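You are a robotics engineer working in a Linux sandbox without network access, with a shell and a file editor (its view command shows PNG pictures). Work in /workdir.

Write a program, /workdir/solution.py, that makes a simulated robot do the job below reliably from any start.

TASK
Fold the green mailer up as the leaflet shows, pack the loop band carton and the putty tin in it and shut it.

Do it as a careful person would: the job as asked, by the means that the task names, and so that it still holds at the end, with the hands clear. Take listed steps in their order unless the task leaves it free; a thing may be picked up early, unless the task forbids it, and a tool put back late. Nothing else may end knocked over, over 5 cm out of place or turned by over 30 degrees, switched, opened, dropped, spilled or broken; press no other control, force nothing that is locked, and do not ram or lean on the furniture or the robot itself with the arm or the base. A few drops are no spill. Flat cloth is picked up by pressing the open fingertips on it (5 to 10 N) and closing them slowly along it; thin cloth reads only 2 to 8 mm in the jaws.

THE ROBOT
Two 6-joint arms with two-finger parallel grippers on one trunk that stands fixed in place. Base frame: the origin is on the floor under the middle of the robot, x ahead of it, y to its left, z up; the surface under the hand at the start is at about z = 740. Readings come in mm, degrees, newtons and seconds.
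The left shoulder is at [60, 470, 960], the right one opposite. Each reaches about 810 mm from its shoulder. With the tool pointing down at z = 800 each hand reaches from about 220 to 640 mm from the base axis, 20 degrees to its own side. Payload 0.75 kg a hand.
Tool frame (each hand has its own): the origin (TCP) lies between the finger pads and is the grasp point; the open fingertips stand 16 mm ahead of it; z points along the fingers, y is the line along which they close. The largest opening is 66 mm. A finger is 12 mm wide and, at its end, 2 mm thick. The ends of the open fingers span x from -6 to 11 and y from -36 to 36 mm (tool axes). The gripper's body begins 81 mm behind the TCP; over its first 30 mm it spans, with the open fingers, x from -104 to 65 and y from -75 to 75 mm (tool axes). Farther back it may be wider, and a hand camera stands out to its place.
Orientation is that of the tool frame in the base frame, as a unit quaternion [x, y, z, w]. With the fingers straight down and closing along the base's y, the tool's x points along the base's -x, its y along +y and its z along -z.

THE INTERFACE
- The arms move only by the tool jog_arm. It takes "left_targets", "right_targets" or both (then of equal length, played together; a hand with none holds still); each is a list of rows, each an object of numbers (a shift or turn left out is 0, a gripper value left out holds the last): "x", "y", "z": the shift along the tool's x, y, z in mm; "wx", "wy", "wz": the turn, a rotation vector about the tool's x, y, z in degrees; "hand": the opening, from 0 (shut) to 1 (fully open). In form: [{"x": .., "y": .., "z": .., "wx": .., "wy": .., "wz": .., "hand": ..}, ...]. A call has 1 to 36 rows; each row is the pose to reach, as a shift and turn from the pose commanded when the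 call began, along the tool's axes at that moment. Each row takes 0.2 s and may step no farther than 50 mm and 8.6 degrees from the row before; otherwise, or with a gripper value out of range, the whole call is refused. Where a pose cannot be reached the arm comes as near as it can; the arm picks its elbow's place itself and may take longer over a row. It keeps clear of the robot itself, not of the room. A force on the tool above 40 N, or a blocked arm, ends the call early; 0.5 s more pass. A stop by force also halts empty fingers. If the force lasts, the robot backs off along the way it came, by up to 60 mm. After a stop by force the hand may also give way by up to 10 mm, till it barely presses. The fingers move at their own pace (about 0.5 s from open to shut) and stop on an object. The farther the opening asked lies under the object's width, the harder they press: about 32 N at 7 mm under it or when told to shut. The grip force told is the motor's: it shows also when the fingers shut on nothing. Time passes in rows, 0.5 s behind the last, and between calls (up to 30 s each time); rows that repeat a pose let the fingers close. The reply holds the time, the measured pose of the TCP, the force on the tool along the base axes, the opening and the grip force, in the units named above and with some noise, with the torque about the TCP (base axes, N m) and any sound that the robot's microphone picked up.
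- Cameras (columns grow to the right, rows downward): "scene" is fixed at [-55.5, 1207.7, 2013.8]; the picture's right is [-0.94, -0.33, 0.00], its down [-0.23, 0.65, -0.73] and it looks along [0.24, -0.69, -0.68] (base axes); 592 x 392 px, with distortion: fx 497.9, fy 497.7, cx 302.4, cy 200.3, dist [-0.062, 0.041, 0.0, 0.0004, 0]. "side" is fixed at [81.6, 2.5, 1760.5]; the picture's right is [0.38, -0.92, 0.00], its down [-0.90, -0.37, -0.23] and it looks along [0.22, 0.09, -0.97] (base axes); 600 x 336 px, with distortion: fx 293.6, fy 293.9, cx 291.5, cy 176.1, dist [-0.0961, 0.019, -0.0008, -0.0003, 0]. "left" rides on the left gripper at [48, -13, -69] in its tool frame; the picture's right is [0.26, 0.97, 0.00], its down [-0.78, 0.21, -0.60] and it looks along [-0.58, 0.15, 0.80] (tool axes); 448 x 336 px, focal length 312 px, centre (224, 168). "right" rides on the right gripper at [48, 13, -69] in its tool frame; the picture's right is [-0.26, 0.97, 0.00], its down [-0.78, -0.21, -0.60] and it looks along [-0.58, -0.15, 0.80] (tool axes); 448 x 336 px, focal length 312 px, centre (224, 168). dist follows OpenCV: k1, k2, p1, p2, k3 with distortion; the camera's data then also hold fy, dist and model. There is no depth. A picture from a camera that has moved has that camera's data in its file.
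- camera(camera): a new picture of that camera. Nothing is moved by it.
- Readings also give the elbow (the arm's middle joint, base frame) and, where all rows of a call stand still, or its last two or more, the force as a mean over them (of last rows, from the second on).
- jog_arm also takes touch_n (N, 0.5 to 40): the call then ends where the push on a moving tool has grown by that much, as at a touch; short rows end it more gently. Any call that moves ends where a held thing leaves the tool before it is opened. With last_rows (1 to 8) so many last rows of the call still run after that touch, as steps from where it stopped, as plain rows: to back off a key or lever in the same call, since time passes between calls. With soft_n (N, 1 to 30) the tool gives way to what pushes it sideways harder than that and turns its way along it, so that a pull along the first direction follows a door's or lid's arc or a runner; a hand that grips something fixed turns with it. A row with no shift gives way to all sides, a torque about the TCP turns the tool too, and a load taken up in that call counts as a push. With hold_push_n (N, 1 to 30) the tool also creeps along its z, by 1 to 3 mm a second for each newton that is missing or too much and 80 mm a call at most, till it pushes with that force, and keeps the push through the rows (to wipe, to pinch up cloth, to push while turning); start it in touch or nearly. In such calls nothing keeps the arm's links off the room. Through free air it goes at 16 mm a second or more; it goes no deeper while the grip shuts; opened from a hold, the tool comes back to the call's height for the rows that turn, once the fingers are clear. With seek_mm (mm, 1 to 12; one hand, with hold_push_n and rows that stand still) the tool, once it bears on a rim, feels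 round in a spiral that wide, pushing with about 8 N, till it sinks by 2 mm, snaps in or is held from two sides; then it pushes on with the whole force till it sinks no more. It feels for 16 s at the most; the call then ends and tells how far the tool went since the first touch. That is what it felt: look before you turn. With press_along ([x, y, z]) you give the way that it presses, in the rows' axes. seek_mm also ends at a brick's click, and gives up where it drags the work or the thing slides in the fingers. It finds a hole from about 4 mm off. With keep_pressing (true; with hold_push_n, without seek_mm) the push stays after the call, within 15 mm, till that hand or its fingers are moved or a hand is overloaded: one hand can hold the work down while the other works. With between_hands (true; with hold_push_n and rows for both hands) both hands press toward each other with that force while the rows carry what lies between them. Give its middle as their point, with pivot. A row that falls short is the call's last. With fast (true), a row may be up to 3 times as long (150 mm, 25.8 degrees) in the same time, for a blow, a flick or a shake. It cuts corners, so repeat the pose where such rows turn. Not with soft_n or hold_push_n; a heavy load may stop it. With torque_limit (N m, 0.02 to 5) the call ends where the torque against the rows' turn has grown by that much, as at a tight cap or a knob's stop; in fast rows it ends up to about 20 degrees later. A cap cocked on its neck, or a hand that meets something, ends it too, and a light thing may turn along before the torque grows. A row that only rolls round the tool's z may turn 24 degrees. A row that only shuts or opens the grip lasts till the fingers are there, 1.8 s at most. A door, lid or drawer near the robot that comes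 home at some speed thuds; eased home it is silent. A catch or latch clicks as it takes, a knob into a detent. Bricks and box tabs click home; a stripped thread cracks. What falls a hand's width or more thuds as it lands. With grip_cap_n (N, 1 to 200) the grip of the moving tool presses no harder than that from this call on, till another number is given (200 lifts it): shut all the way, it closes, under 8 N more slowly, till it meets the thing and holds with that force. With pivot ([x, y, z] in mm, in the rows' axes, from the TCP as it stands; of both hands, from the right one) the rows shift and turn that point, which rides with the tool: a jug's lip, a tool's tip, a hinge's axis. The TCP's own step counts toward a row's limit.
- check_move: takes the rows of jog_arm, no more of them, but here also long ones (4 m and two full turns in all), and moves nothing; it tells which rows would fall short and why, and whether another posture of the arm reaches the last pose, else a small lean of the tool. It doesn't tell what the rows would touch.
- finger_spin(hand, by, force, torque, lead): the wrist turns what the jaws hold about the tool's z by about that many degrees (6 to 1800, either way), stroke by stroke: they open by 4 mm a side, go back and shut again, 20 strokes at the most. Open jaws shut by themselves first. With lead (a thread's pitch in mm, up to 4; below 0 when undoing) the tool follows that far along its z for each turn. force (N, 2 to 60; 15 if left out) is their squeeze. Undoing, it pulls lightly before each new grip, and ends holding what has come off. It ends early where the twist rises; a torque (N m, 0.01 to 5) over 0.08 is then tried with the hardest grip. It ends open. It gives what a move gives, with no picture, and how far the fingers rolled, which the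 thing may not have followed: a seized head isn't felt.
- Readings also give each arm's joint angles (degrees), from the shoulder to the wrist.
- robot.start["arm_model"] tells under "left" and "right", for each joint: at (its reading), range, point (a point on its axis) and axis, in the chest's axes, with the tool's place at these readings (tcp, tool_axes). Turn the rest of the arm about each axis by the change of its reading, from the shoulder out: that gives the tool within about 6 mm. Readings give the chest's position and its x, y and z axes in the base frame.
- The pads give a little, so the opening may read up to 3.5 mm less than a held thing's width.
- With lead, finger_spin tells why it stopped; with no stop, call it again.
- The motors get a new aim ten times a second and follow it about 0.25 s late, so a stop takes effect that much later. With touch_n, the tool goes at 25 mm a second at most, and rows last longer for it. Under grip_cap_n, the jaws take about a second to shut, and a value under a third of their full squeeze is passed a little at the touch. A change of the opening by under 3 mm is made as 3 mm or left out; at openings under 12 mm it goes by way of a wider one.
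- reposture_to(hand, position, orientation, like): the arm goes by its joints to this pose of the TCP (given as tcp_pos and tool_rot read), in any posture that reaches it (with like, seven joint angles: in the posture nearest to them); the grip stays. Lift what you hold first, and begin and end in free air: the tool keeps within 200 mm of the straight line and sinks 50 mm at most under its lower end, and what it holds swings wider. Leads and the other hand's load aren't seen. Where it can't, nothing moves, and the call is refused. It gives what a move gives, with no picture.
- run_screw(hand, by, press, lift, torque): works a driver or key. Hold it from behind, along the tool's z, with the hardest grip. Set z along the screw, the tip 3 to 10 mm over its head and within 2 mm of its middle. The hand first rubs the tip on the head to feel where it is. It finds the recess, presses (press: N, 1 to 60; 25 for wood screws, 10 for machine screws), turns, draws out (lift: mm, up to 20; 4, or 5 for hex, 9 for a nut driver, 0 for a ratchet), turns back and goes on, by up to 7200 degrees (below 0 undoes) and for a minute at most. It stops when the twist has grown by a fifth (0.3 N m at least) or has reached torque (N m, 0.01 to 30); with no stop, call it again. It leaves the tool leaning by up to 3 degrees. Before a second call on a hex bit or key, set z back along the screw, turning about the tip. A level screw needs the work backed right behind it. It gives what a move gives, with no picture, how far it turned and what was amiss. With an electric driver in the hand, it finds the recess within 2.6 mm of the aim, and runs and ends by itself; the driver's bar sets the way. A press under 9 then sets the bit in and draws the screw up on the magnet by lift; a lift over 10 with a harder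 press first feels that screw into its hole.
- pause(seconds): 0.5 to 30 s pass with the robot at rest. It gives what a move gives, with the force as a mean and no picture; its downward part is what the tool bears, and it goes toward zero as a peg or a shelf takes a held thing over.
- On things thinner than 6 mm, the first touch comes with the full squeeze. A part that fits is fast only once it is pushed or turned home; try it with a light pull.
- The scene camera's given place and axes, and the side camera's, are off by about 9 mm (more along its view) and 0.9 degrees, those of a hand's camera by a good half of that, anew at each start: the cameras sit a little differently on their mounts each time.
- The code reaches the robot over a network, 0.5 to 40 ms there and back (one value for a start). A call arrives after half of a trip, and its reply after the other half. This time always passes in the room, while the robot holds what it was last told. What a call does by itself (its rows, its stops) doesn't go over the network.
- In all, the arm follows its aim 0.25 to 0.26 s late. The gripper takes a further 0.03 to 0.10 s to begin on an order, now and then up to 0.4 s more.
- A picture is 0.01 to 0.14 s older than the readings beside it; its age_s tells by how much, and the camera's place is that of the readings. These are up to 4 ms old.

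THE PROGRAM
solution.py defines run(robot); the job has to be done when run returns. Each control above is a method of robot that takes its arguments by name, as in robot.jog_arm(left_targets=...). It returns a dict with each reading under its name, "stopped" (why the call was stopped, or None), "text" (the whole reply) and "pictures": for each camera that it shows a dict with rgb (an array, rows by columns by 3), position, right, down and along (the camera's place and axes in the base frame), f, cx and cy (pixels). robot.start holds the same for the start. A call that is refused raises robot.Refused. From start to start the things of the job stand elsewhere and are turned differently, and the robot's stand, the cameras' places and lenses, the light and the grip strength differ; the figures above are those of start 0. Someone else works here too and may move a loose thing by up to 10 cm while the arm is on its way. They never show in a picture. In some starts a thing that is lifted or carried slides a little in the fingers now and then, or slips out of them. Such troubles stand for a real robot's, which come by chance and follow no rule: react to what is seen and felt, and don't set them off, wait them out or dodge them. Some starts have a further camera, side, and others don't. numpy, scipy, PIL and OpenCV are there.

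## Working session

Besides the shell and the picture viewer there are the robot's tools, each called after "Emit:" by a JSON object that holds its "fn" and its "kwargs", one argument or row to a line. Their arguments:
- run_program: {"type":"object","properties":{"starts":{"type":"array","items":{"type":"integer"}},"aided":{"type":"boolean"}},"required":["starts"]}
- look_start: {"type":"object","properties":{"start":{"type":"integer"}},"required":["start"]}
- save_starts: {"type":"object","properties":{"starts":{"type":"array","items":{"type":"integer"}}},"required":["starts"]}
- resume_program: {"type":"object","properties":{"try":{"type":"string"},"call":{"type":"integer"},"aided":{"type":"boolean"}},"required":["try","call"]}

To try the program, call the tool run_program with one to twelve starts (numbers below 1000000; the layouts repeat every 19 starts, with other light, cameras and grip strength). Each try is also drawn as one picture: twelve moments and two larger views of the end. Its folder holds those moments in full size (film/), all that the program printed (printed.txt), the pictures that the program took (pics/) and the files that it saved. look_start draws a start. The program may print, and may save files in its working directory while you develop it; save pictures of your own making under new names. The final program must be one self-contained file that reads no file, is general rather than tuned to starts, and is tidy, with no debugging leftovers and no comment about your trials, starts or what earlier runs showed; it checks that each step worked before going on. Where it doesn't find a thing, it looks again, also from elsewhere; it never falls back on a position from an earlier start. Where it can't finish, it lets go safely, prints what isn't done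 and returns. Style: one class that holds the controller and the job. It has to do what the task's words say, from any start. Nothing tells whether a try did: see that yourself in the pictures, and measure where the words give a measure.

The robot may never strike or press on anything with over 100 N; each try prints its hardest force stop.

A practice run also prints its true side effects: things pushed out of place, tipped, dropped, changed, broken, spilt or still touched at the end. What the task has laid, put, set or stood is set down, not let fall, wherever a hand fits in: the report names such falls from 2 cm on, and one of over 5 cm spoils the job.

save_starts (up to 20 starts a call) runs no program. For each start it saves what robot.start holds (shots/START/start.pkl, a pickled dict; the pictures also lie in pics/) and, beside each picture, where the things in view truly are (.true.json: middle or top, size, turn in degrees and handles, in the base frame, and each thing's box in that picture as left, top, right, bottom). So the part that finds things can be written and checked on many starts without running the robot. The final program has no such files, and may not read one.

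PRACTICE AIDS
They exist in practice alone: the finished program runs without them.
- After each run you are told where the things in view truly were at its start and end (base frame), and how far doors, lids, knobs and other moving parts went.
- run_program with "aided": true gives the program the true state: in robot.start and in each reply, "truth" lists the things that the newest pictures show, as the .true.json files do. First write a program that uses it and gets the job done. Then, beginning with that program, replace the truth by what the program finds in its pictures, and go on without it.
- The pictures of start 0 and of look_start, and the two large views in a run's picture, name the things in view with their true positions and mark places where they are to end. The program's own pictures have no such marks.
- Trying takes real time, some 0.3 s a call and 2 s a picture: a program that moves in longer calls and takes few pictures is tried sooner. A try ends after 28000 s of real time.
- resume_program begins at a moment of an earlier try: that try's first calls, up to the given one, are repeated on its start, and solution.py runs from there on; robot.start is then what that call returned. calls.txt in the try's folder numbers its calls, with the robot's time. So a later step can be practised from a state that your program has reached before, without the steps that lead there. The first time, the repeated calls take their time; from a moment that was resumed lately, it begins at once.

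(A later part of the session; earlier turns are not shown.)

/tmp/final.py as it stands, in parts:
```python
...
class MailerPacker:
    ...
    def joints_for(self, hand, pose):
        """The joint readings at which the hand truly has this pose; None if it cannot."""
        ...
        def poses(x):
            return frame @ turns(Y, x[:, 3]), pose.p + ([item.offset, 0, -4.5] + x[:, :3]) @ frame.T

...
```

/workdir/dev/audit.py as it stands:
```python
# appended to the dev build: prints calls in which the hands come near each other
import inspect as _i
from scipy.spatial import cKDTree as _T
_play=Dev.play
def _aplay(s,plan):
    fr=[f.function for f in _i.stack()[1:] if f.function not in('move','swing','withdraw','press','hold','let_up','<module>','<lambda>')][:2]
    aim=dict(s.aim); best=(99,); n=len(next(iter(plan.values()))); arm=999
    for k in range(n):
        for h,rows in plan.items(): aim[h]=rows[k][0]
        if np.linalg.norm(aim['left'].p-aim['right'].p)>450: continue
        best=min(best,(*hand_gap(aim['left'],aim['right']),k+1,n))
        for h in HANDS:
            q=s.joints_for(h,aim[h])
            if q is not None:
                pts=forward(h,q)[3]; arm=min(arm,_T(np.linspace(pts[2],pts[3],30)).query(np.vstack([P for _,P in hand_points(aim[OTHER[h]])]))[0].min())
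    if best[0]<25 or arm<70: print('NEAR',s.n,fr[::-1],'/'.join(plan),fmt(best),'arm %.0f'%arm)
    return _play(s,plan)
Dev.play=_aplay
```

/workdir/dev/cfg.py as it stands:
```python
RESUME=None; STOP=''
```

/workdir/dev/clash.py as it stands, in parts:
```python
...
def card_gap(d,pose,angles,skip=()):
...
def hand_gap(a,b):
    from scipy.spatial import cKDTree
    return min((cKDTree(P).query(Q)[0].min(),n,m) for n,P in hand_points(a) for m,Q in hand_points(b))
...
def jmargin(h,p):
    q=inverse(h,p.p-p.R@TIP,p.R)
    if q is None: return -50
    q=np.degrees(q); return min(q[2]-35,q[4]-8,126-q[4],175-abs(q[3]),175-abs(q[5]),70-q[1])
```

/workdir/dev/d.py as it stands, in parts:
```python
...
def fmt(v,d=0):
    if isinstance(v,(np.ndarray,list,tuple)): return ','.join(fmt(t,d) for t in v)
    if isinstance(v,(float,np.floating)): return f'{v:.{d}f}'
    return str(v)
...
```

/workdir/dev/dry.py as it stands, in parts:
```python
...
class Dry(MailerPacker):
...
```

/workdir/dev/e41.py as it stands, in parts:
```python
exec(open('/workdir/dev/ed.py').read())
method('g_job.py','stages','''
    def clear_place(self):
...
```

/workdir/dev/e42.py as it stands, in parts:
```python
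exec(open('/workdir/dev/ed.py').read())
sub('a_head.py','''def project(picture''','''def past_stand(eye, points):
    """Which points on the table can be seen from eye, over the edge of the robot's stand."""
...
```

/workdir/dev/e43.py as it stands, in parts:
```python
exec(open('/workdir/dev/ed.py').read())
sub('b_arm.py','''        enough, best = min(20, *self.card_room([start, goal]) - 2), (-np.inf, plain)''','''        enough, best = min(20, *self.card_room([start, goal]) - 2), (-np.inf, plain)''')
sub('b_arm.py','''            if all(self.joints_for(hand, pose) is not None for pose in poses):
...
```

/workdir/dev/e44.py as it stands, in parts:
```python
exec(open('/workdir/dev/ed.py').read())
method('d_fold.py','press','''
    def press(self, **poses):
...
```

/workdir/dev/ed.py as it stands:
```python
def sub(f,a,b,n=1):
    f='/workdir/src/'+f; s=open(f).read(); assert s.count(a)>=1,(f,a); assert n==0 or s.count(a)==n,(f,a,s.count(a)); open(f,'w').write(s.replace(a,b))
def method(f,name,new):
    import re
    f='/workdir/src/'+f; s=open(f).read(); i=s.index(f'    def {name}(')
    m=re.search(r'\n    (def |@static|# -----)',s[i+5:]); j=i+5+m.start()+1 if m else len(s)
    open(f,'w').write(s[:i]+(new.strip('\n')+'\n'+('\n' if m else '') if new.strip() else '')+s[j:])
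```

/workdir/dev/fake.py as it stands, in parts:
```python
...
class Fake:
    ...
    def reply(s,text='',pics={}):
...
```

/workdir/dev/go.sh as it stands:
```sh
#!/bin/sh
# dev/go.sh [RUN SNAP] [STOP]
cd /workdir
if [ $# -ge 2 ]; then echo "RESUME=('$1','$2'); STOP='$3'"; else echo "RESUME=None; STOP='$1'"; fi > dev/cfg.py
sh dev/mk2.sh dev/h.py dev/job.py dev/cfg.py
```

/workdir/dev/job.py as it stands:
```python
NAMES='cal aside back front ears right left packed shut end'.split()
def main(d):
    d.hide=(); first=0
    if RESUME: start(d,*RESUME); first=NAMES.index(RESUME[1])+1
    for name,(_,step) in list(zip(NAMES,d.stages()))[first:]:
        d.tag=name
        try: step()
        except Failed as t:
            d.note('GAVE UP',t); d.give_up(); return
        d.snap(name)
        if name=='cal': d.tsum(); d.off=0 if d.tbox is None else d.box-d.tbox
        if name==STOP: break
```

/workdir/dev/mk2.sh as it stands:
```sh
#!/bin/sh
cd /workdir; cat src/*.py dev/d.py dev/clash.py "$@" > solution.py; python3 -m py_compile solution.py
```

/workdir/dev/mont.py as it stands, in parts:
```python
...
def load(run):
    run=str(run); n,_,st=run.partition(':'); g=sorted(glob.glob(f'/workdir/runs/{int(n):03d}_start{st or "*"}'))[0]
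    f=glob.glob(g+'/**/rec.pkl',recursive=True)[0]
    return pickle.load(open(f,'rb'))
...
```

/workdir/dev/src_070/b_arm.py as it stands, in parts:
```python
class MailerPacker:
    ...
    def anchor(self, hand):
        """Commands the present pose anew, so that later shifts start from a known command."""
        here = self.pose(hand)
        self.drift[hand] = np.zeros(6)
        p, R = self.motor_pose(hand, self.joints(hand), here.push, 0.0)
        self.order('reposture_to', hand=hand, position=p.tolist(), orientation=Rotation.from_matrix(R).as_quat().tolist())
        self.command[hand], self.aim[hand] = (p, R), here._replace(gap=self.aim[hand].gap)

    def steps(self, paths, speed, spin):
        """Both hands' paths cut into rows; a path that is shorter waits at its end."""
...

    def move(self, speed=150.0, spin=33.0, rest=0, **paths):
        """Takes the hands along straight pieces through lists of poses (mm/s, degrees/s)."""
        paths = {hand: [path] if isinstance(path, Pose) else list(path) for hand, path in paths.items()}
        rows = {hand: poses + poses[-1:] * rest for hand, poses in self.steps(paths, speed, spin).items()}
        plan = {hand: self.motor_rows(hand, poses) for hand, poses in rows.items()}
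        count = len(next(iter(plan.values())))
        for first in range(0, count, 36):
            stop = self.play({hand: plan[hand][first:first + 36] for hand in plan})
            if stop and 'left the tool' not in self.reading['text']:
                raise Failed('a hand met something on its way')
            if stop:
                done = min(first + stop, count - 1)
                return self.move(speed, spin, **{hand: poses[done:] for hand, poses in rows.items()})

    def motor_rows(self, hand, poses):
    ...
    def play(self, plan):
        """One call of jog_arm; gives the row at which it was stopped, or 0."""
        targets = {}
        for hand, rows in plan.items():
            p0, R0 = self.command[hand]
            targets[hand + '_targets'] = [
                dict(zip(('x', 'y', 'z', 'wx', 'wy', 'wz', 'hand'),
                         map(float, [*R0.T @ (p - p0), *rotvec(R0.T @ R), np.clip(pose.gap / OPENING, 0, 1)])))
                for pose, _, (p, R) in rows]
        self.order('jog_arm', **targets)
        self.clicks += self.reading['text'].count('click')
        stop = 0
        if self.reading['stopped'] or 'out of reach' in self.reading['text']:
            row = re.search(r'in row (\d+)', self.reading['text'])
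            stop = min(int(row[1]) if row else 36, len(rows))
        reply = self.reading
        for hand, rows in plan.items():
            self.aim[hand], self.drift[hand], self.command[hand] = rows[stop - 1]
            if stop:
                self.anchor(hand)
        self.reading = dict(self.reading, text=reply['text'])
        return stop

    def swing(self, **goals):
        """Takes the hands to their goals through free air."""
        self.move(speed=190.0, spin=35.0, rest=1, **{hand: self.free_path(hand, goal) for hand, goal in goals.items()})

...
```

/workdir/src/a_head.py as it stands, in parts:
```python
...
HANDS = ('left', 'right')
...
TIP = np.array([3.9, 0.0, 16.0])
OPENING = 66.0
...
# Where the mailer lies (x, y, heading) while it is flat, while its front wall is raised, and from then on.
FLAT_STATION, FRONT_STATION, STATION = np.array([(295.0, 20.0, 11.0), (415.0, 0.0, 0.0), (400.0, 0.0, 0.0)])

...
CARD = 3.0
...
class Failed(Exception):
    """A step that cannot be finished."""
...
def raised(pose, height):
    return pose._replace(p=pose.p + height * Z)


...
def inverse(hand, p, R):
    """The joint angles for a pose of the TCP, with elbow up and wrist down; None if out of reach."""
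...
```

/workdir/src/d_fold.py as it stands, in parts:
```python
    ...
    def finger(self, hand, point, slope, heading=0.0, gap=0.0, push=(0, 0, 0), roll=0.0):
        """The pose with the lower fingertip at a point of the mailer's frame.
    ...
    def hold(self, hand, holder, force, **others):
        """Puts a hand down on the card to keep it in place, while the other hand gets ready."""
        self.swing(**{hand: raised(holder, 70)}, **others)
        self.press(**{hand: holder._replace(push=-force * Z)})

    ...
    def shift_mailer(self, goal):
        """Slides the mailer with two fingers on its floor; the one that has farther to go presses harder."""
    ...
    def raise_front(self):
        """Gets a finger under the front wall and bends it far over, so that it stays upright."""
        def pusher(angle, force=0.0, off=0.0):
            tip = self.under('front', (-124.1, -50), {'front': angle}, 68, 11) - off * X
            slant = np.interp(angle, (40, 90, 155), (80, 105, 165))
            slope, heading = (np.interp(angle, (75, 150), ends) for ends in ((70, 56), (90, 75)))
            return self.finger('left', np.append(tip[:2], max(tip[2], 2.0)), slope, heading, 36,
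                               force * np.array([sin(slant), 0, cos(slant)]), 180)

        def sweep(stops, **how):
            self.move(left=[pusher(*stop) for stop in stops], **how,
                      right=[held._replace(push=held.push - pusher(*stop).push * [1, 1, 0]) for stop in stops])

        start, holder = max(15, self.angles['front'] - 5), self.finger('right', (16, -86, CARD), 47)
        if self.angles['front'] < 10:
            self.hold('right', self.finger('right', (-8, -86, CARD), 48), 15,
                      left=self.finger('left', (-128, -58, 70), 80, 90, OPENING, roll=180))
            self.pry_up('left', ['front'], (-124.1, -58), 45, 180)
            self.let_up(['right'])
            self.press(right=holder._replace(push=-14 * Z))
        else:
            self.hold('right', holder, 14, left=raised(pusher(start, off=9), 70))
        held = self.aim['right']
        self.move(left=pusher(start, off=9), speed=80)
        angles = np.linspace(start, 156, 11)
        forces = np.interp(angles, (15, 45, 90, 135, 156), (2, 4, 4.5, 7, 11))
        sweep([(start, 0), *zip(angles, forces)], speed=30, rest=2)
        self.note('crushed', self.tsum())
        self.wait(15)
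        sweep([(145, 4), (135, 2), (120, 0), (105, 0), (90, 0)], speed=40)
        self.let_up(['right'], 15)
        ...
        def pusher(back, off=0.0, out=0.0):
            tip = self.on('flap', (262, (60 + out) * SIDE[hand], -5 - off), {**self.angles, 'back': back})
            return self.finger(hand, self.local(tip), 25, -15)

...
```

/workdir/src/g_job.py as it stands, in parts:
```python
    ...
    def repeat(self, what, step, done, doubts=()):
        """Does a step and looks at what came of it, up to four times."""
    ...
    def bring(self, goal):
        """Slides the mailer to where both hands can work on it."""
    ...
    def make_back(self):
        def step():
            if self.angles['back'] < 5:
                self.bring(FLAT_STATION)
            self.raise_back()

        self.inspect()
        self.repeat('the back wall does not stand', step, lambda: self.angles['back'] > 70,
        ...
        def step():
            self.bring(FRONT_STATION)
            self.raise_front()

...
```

```bash
cd /workdir; sh dev/go.sh; cat > /tmp/t.py <<'EOF'
exec(open('/workdir/dev/dry.py').read())
d=Dry((415,0,0),{'back':88,'left back ear':-33,'right back ear':-33})
def lefts(v):
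    o=[d.finger('left',(u,v,w),s,90,OPENING,roll=180) for u,w,s in ((-128,70,80),(-128,35,80),(-120,3,80),(-120,3,72),(-116,24,72),(-104,45,72),(-95,47,72))]
    return o
for v in (-58,-52):
  for u,vv,sl,hd in ((-8,-86,48,0),(4,-86,48,0),(10,-86,48,0),(4,-92,48,0),(-8,-86,48,-10),(0,-90,48,-8),(4,-90,46,-5),(-8,-92,45,0)):
    r=d.finger('right',(u,vv,CARD),sl,hd)
    g=[x for x in card_gap(d,r,d.angles) if x[1]!='finger'][:2]
    print(v,(u,vv,sl,hd),' '.join('%.0f%s%s'%(x[0],x[1][0],x[2][0]) for x in (hand_gap(l,r) for l in lefts(v))),[(round(a),b,c) for a,b,c in g],'jm',round(jmargin('right',r)))
for box in [(415,0,0),(430,0,0),(415,-20,0),(415,0,6),(430,-20,0),(430,-10,4),(400,20,-6),(425,-10,5)]:
    d.box=np.array(box,float); print(box,[ (round(jmargin('left',l)), d.joints_for('left',l) is not None) for l in lefts(-58)[:4]], fmt(np.degrees(inverse('left',lefts(-58)[0].p-lefts(-58)[0].R@TIP,lefts(-58)[0].R))) if jmargin('left',lefts(-58)[0])>-50 else '')
EOF
python3 /tmp/t.py
```

```text
-58 (-8, -86, 48, 0) 36fr 28rr 12hc 24rr 30rr 25fr 21fr [(4, 'housing', 'right wing'), (22, 'rail', 'right lining')] jm 27
-58 (4, -86, 48, 0) 46fr 35rr 19hc 35rr 38rr 34fr 27fr [(2, 'housing', 'right wing'), (18, 'motor', 'right wing')] jm 27
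-58 (10, -86, 48, 0) 48fc 39rr 24hc 38fc 41fc 39fr 32fr [(5, 'housing', 'right wing'), (13, 'motor', 'right wing')] jm 26
-58 (4, -92, 48, 0) 49fr 38rr 18hc 35hc 42rr 38fr 32fr [(6, 'housing', 'right wing'), (20, 'motor', 'right wing')] jm 27
-58 (-8, -86, 48, -10) 40fr 31rr 17hc 27rr 34rr 29fr 25fr [(0, 'housing', 'right wing'), (20, 'motor', 'right wing')] jm 25
-58 (0, -90, 48, -8) 48fr 37rr 22hc 36rr 40rr 36fr 31fr [(3, 'housing', 'right wing'), (15, 'motor', 'right wing')] jm 26
-58 (4, -90, 46, -5) 53fr 41rr 24hc 41rr 44rr 41fr 36fr [(7, 'housing', 'right wing'), (15, 'motor', 'right wing')] jm 25
-58 (-8, -92, 45, 0) 45fr 36rr 13hc 27hc 38rr 36fr 33fr [(11, 'housing', 'right wing'), (16, 'rail', 'right lining')] jm 28
-52 (-8, -86, 48, 0) 40fr 32rr 10hc 25hc 34rr 30fr 27fr [(4, 'housing', 'right wing'), (22, 'rail', 'right lining')] jm 27
-52 (4, -86, 48, 0) 49fr 38rr 18hc 35hc 42rr 38fr 32fr [(2, 'housing', 'right wing'), (18, 'motor', 'right wing')] jm 27
-52 (10, -86, 48, 0) 54fc 42rr 23hc 41hc 46rr 42fr 36fr [(5, 'housing', 'right wing'), (13, 'motor', 'right wing')] jm 26
-52 (4, -92, 48, 0) 53fr 41rr 18hc 36hc 45rr 42fr 37fr [(6, 'housing', 'right wing'), (20, 'motor', 'right wing')] jm 27
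-52 (-8, -86, 48, -10) 44fr 35rr 18hc 31rr 37rr 34fr 30fr [(0, 'housing', 'right wing'), (20, 'motor', 'right wing')] jm 25
-52 (0, -90, 48, -8) 51fr 40rr 22hc 39rr 43rr 41fr 36fr [(3, 'housing', 'right wing'), (15, 'motor', 'right wing')] jm 26
-52 (4, -90, 46, -5) 56fr 45rr 24hc 41hc 48rr 46fr 41fr [(7, 'housing', 'right wing'), (15, 'motor', 'right wing')] jm 25
-52 (-8, -92, 45, 0) 49fr 41rr 14hc 27hc 42hc 42fr 39fr [(11, 'housing', 'right wing'), (16, 'rail', 'right lining')] jm 28
(415, 0, 0) [(10, True), (12, True), (8, True), (11, True)] 67,55,45,-9,76,-21
(430, 0, 0) [(6, True), (8, True), (6, True), (10, True)] 66,58,41,-9,78,-22
(415, -20, 0) [(-6, True), (-3, True), (-5, False), (5, True)] 68,63,29,-9,84,-21
(415, 0, 6) [(-2, True), (0, True), (-1, True), (6, True)] 67,62,33,-10,83,-16
(430, -20, 0) [(-16, False), (-10, False), (-14, False), (1, True)] 67,68,19,-9,89,-23
(430, -10, 4) [(-20, False), (-12, False), (-16, False), (-1, True)] 66,70,15,-9,91,-20
(400, 20, -6) [(25, True), (22, True), (18, True), (20, True)] 68,45,65,-10,66,-24
(425, -10, 5) [(-50, False), (-13, False), (-17, False), (-3, False)] 
```

```bash
cd /workdir; cat > /tmp/e.py <<'EOF'
exec(open('dev/ed.py').read())
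sub('d_fold.py','''            self.hold('right', self.finger('right', (-8, -86, CARD), 48), 15,
                      left=self.finger('left', (-128, -58, 70), 80, 90, OPENING, roll=180))
''','''            self.hold('right', self.finger('right', (4, -90, CARD), 46, -5), 16)
            self.swing(left=self.finger('left', (-128, -58, 70), 80, 90, OPENING, roll=180))
''')
sub('d_fold.py','''            self.hold('right', holder, 14, left=raised(pusher(start, off=9), 70))
''','''            self.hold('right', holder, 14)
            self.swing(left=raised(pusher(start, off=9), 70))
''')
sub('a_head.py','(415.0, 0.0, 0.0)','(413.0, 8.0, -1.0)')
method('g_job.py','bring','''    def bring(self, goal, slack=1.0):
        """Slides the mailer to where both hands can work on it."""
        def near():
            return (np.abs(self.box - goal) < slack * np.array([15, 20, 6])).all()

        if not near():
            self.repeat('the mailer is not within reach',
                        lambda: self.shift_mailer(goal + (0, 0, np.clip(goal[2] - self.box[2], -4, 4))), near)
''')
sub('g_job.py','''        def step():
            self.bring(FRONT_STATION)
            self.raise_front()

''','''        def step():
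            self.bring(FRONT_STATION, next(slacks))
            self.raise_front()

        slacks = iter((1.0, 0.6, 0.8, 1.0))
''')
# a stop sets the commands of both hands back to where they are
method('b_arm.py','move','''    def move(self, speed=150.0, spin=33.0, rest=0, **paths):
        """Takes the hands along straight pieces through lists of poses (mm/s, degrees/s)."""
        paths = {hand: [path] if isinstance(path, Pose) else list(path) for hand, path in paths.items()}
        rows = {hand: poses + poses[-1:] * rest for hand, poses in self.steps(paths, speed, spin).items()}
        plan = {hand: self.motor_rows(hand, poses) for hand, poses in rows.items()}
        count, idle = len(next(iter(plan.values()))), {hand: self.aim[hand] for hand in HANDS if hand not in plan}
        for first in range(0, count, 36):
            stop = self.play({hand: plan[hand][first:first + 36] for hand in plan})
            if stop and 'left the tool' not in self.reading['text']:
                raise Failed('a hand met something on its way')
            if stop:
                done = min(first + stop, count - 1)
                return self.move(speed, spin, **idle, **{hand: poses[done:] for hand, poses in rows.items()})
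''')
sub('b_arm.py','''        reply = self.reading
        for hand, rows in plan.items():
            self.aim[hand], self.drift[hand], self.command[hand] = rows[stop - 1]
            if stop:
                self.anchor(hand)
        self.reading = dict(self.reading, text=reply['text'])
        return stop
''','''        for hand, rows in plan.items():
            self.aim[hand], self.drift[hand], self.command[hand] = rows[stop - 1]
        if stop:
            reason = self.reading['text']
            for hand in HANDS:
                self.anchor(hand)
            self.reading = dict(self.reading, text=reason)
        return stop
''')
sub('b_arm.py','''"""One call of jog_arm; gives the row at which it was stopped, or 0."""''','''"""One call of jog_arm; gives the row at which it was stopped, or 0. A stop voids both hands' commands."""''')
EOF
python3 /tmp/e.py; grep -n "anchor" src/*.py; sh dev/mk2.sh dev/h.py dev/job.py dev/cfg.py dev/audit.py; timeout 550 python3 dev/fake.py 2 1 2>&1 | grep -E "NEAR|calls|Error" | cut -c1-150; grep -h "left the tool" runs/080_start30[14]/log.txt | head -0; python3 - <<'EOF'
import pickle
rec=pickle.load(open('/workdir/runs/080_start301/rec.pkl','rb'))
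for r in rec:
    if 202<=r['n']<=206: 
        p=r['reply']; print(r['n'],r['kind'],p['left_tcp_pos'],p['left_ft_force'],p['left_gripper_width'],p['right_gripper_width'],p['right_finger_force'])
print([r['reply']['stopped'] for r in rec if r['n']==203 or r['n']==204])
EOF
```

```text
src/b_arm.py:99:    def anchor(self, hand):
src/b_arm.py:173:                self.anchor(hand)
src/c_calib.py:148:            self.anchor(hand)
src/d_fold.py:146:            self.anchor(hand)
NEAR 133 ['pry', 'meet_edge'] left 25,housing,cam,4,5 arm 127
NEAR 134 ['<genexpr>', 'pry'] left 10,housing,cam,5,5 arm 122
NEAR 135 ['<genexpr>', 'pry'] left 10,housing,cam,1,19 arm 122
NEAR 315 ['attempt', 'fold_wings'] left/right 13,rail,rail,28,30 arm 122
NEAR 316 ['attempt', 'fold_wings'] left/right 13,rail,rail,3,20 arm 122
NEAR 318 ['attempt', 'fold_wings'] left/right 19,rail,rail,1,2 arm 129
NEAR 319 ['attempt', 'fold_wings'] left/right 24,rail,rail,1,4 arm 133
NEAR 320 ['attempt', 'fold_wings'] left/right 24,rail,rail,1,2 arm 133
calls 355 pics 64 sim s 750 cpu 58
202 jog_arm [346.7, 61.2, 810.4] [-0.6, 2.2, 13.4] 2.5 39.2 1.2
203 jog_arm [346.2, 60.9, 810.4] [-0.4, 0.6, -0.5] 2.5 25.5 0.3
204 reposture_to [346.2, 60.9, 810.5] [0.8, -0.4, -0.4] 2.5 25.5 0.3
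205 jog_arm [346.1, 60.7, 810.4] [-0.4, -1.0, -2.0] 2.5 25.8 1.5
206 jog_arm [347.7, 61.8, 810.5] [0.0, 0.8, -1.4] 2.5 9.0 33.5
['stopped in row 4 (right hand): the held thing left the tool; the commanded pose is now the measured one', None]
```

```bash
cd /workdir && ls && ls src dev | head -150 && wc -l src/*.py && ls runs | tail -20
```

```text
__pycache__
dev
pics
runs
shots
solution.py
src
start0
dev:
a.png
all_scene.png
all_side.png
ang.py
ang2.py
audit.py
b.png
cfg.py
clash.py
common.py
core.py
d.py
dry.py
e1.py
e10.py
e11.py
e12.py
e13.py
e14.py
e15.py
e16.py
e17.py
e18.py
e19.py
e2.py
e20.py
e21.py
e22.py
e23.py
e24.py
e25.py
e26.py
e27.py
e28.py
e29.py
e3.py
e30.py
e31.py
e32.py
e33.py
e34.py
e35.py
e36.py
e4.py
e40.py
e41.py
e42.py
e43.py
e44.py
e5.py
e50.py
e51.py
e52.py
e53.py
e6.py
e7.py
e8.py
e9.py
ed.py
ends.py
fake.py
final.py
final_070.py
fing1.py
fing2.py
fit1.py
fit10.py
fit2.py
fit3.py
fit4.py
fit5.py
fit6.py
fit7.py
fit8.py
fit9.py
flat.pkl
flat2.pkl
free_left.png
free_right.png
geo1.py
go.sh
h.py
half.npy
it.py
job.py
kin.py
last.sh
lg.sh
lib.py
mf.py
mk.sh
mk2.sh
mont.py
mosaic.png
mounts.pkl
p1.py
p2.py
p3.py
plat.py
pm.py
poses.pkl
rd.py
rect.py
res.py
src_064
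src_065
src_067
src_068
src_070
sum.py
t1.py
t10.py
t11.py
t2.py
t20.py
t21.py
t22.py
t23.py
t24.py
t25.py
t26.py
t27.py
t28.py
t29.py
t3.py
t30.py
t4.py
t5.py
t6.py
t7.py
t8.py
t9.py
tf.py
tf2.py
tq.py
tq2.py
tr.py
v1.py
v2.py
vis0.py
vt.py

src:
a_head.py
b_arm.py
c_calib.py
c_see.py
d_fold.py
e_shut.py
   409 src/a_head.py
   230 src/b_arm.py
   191 src/c_calib.py
   136 src/c_see.py
   397 src/d_fold.py
    97 src/e_shut.py
   232 src/f_pack.py
   175 src/g_job.py
  1867 total
072_start235
073_start130
074_start130
075_start130
076_start130
077_start130
078_start235
079_start235
080_start300
080_start301
080_start302
080_start303
080_start304
080_start305
080_start306
080_start307
080_start308
080_start309
080_start310
080_start311
```

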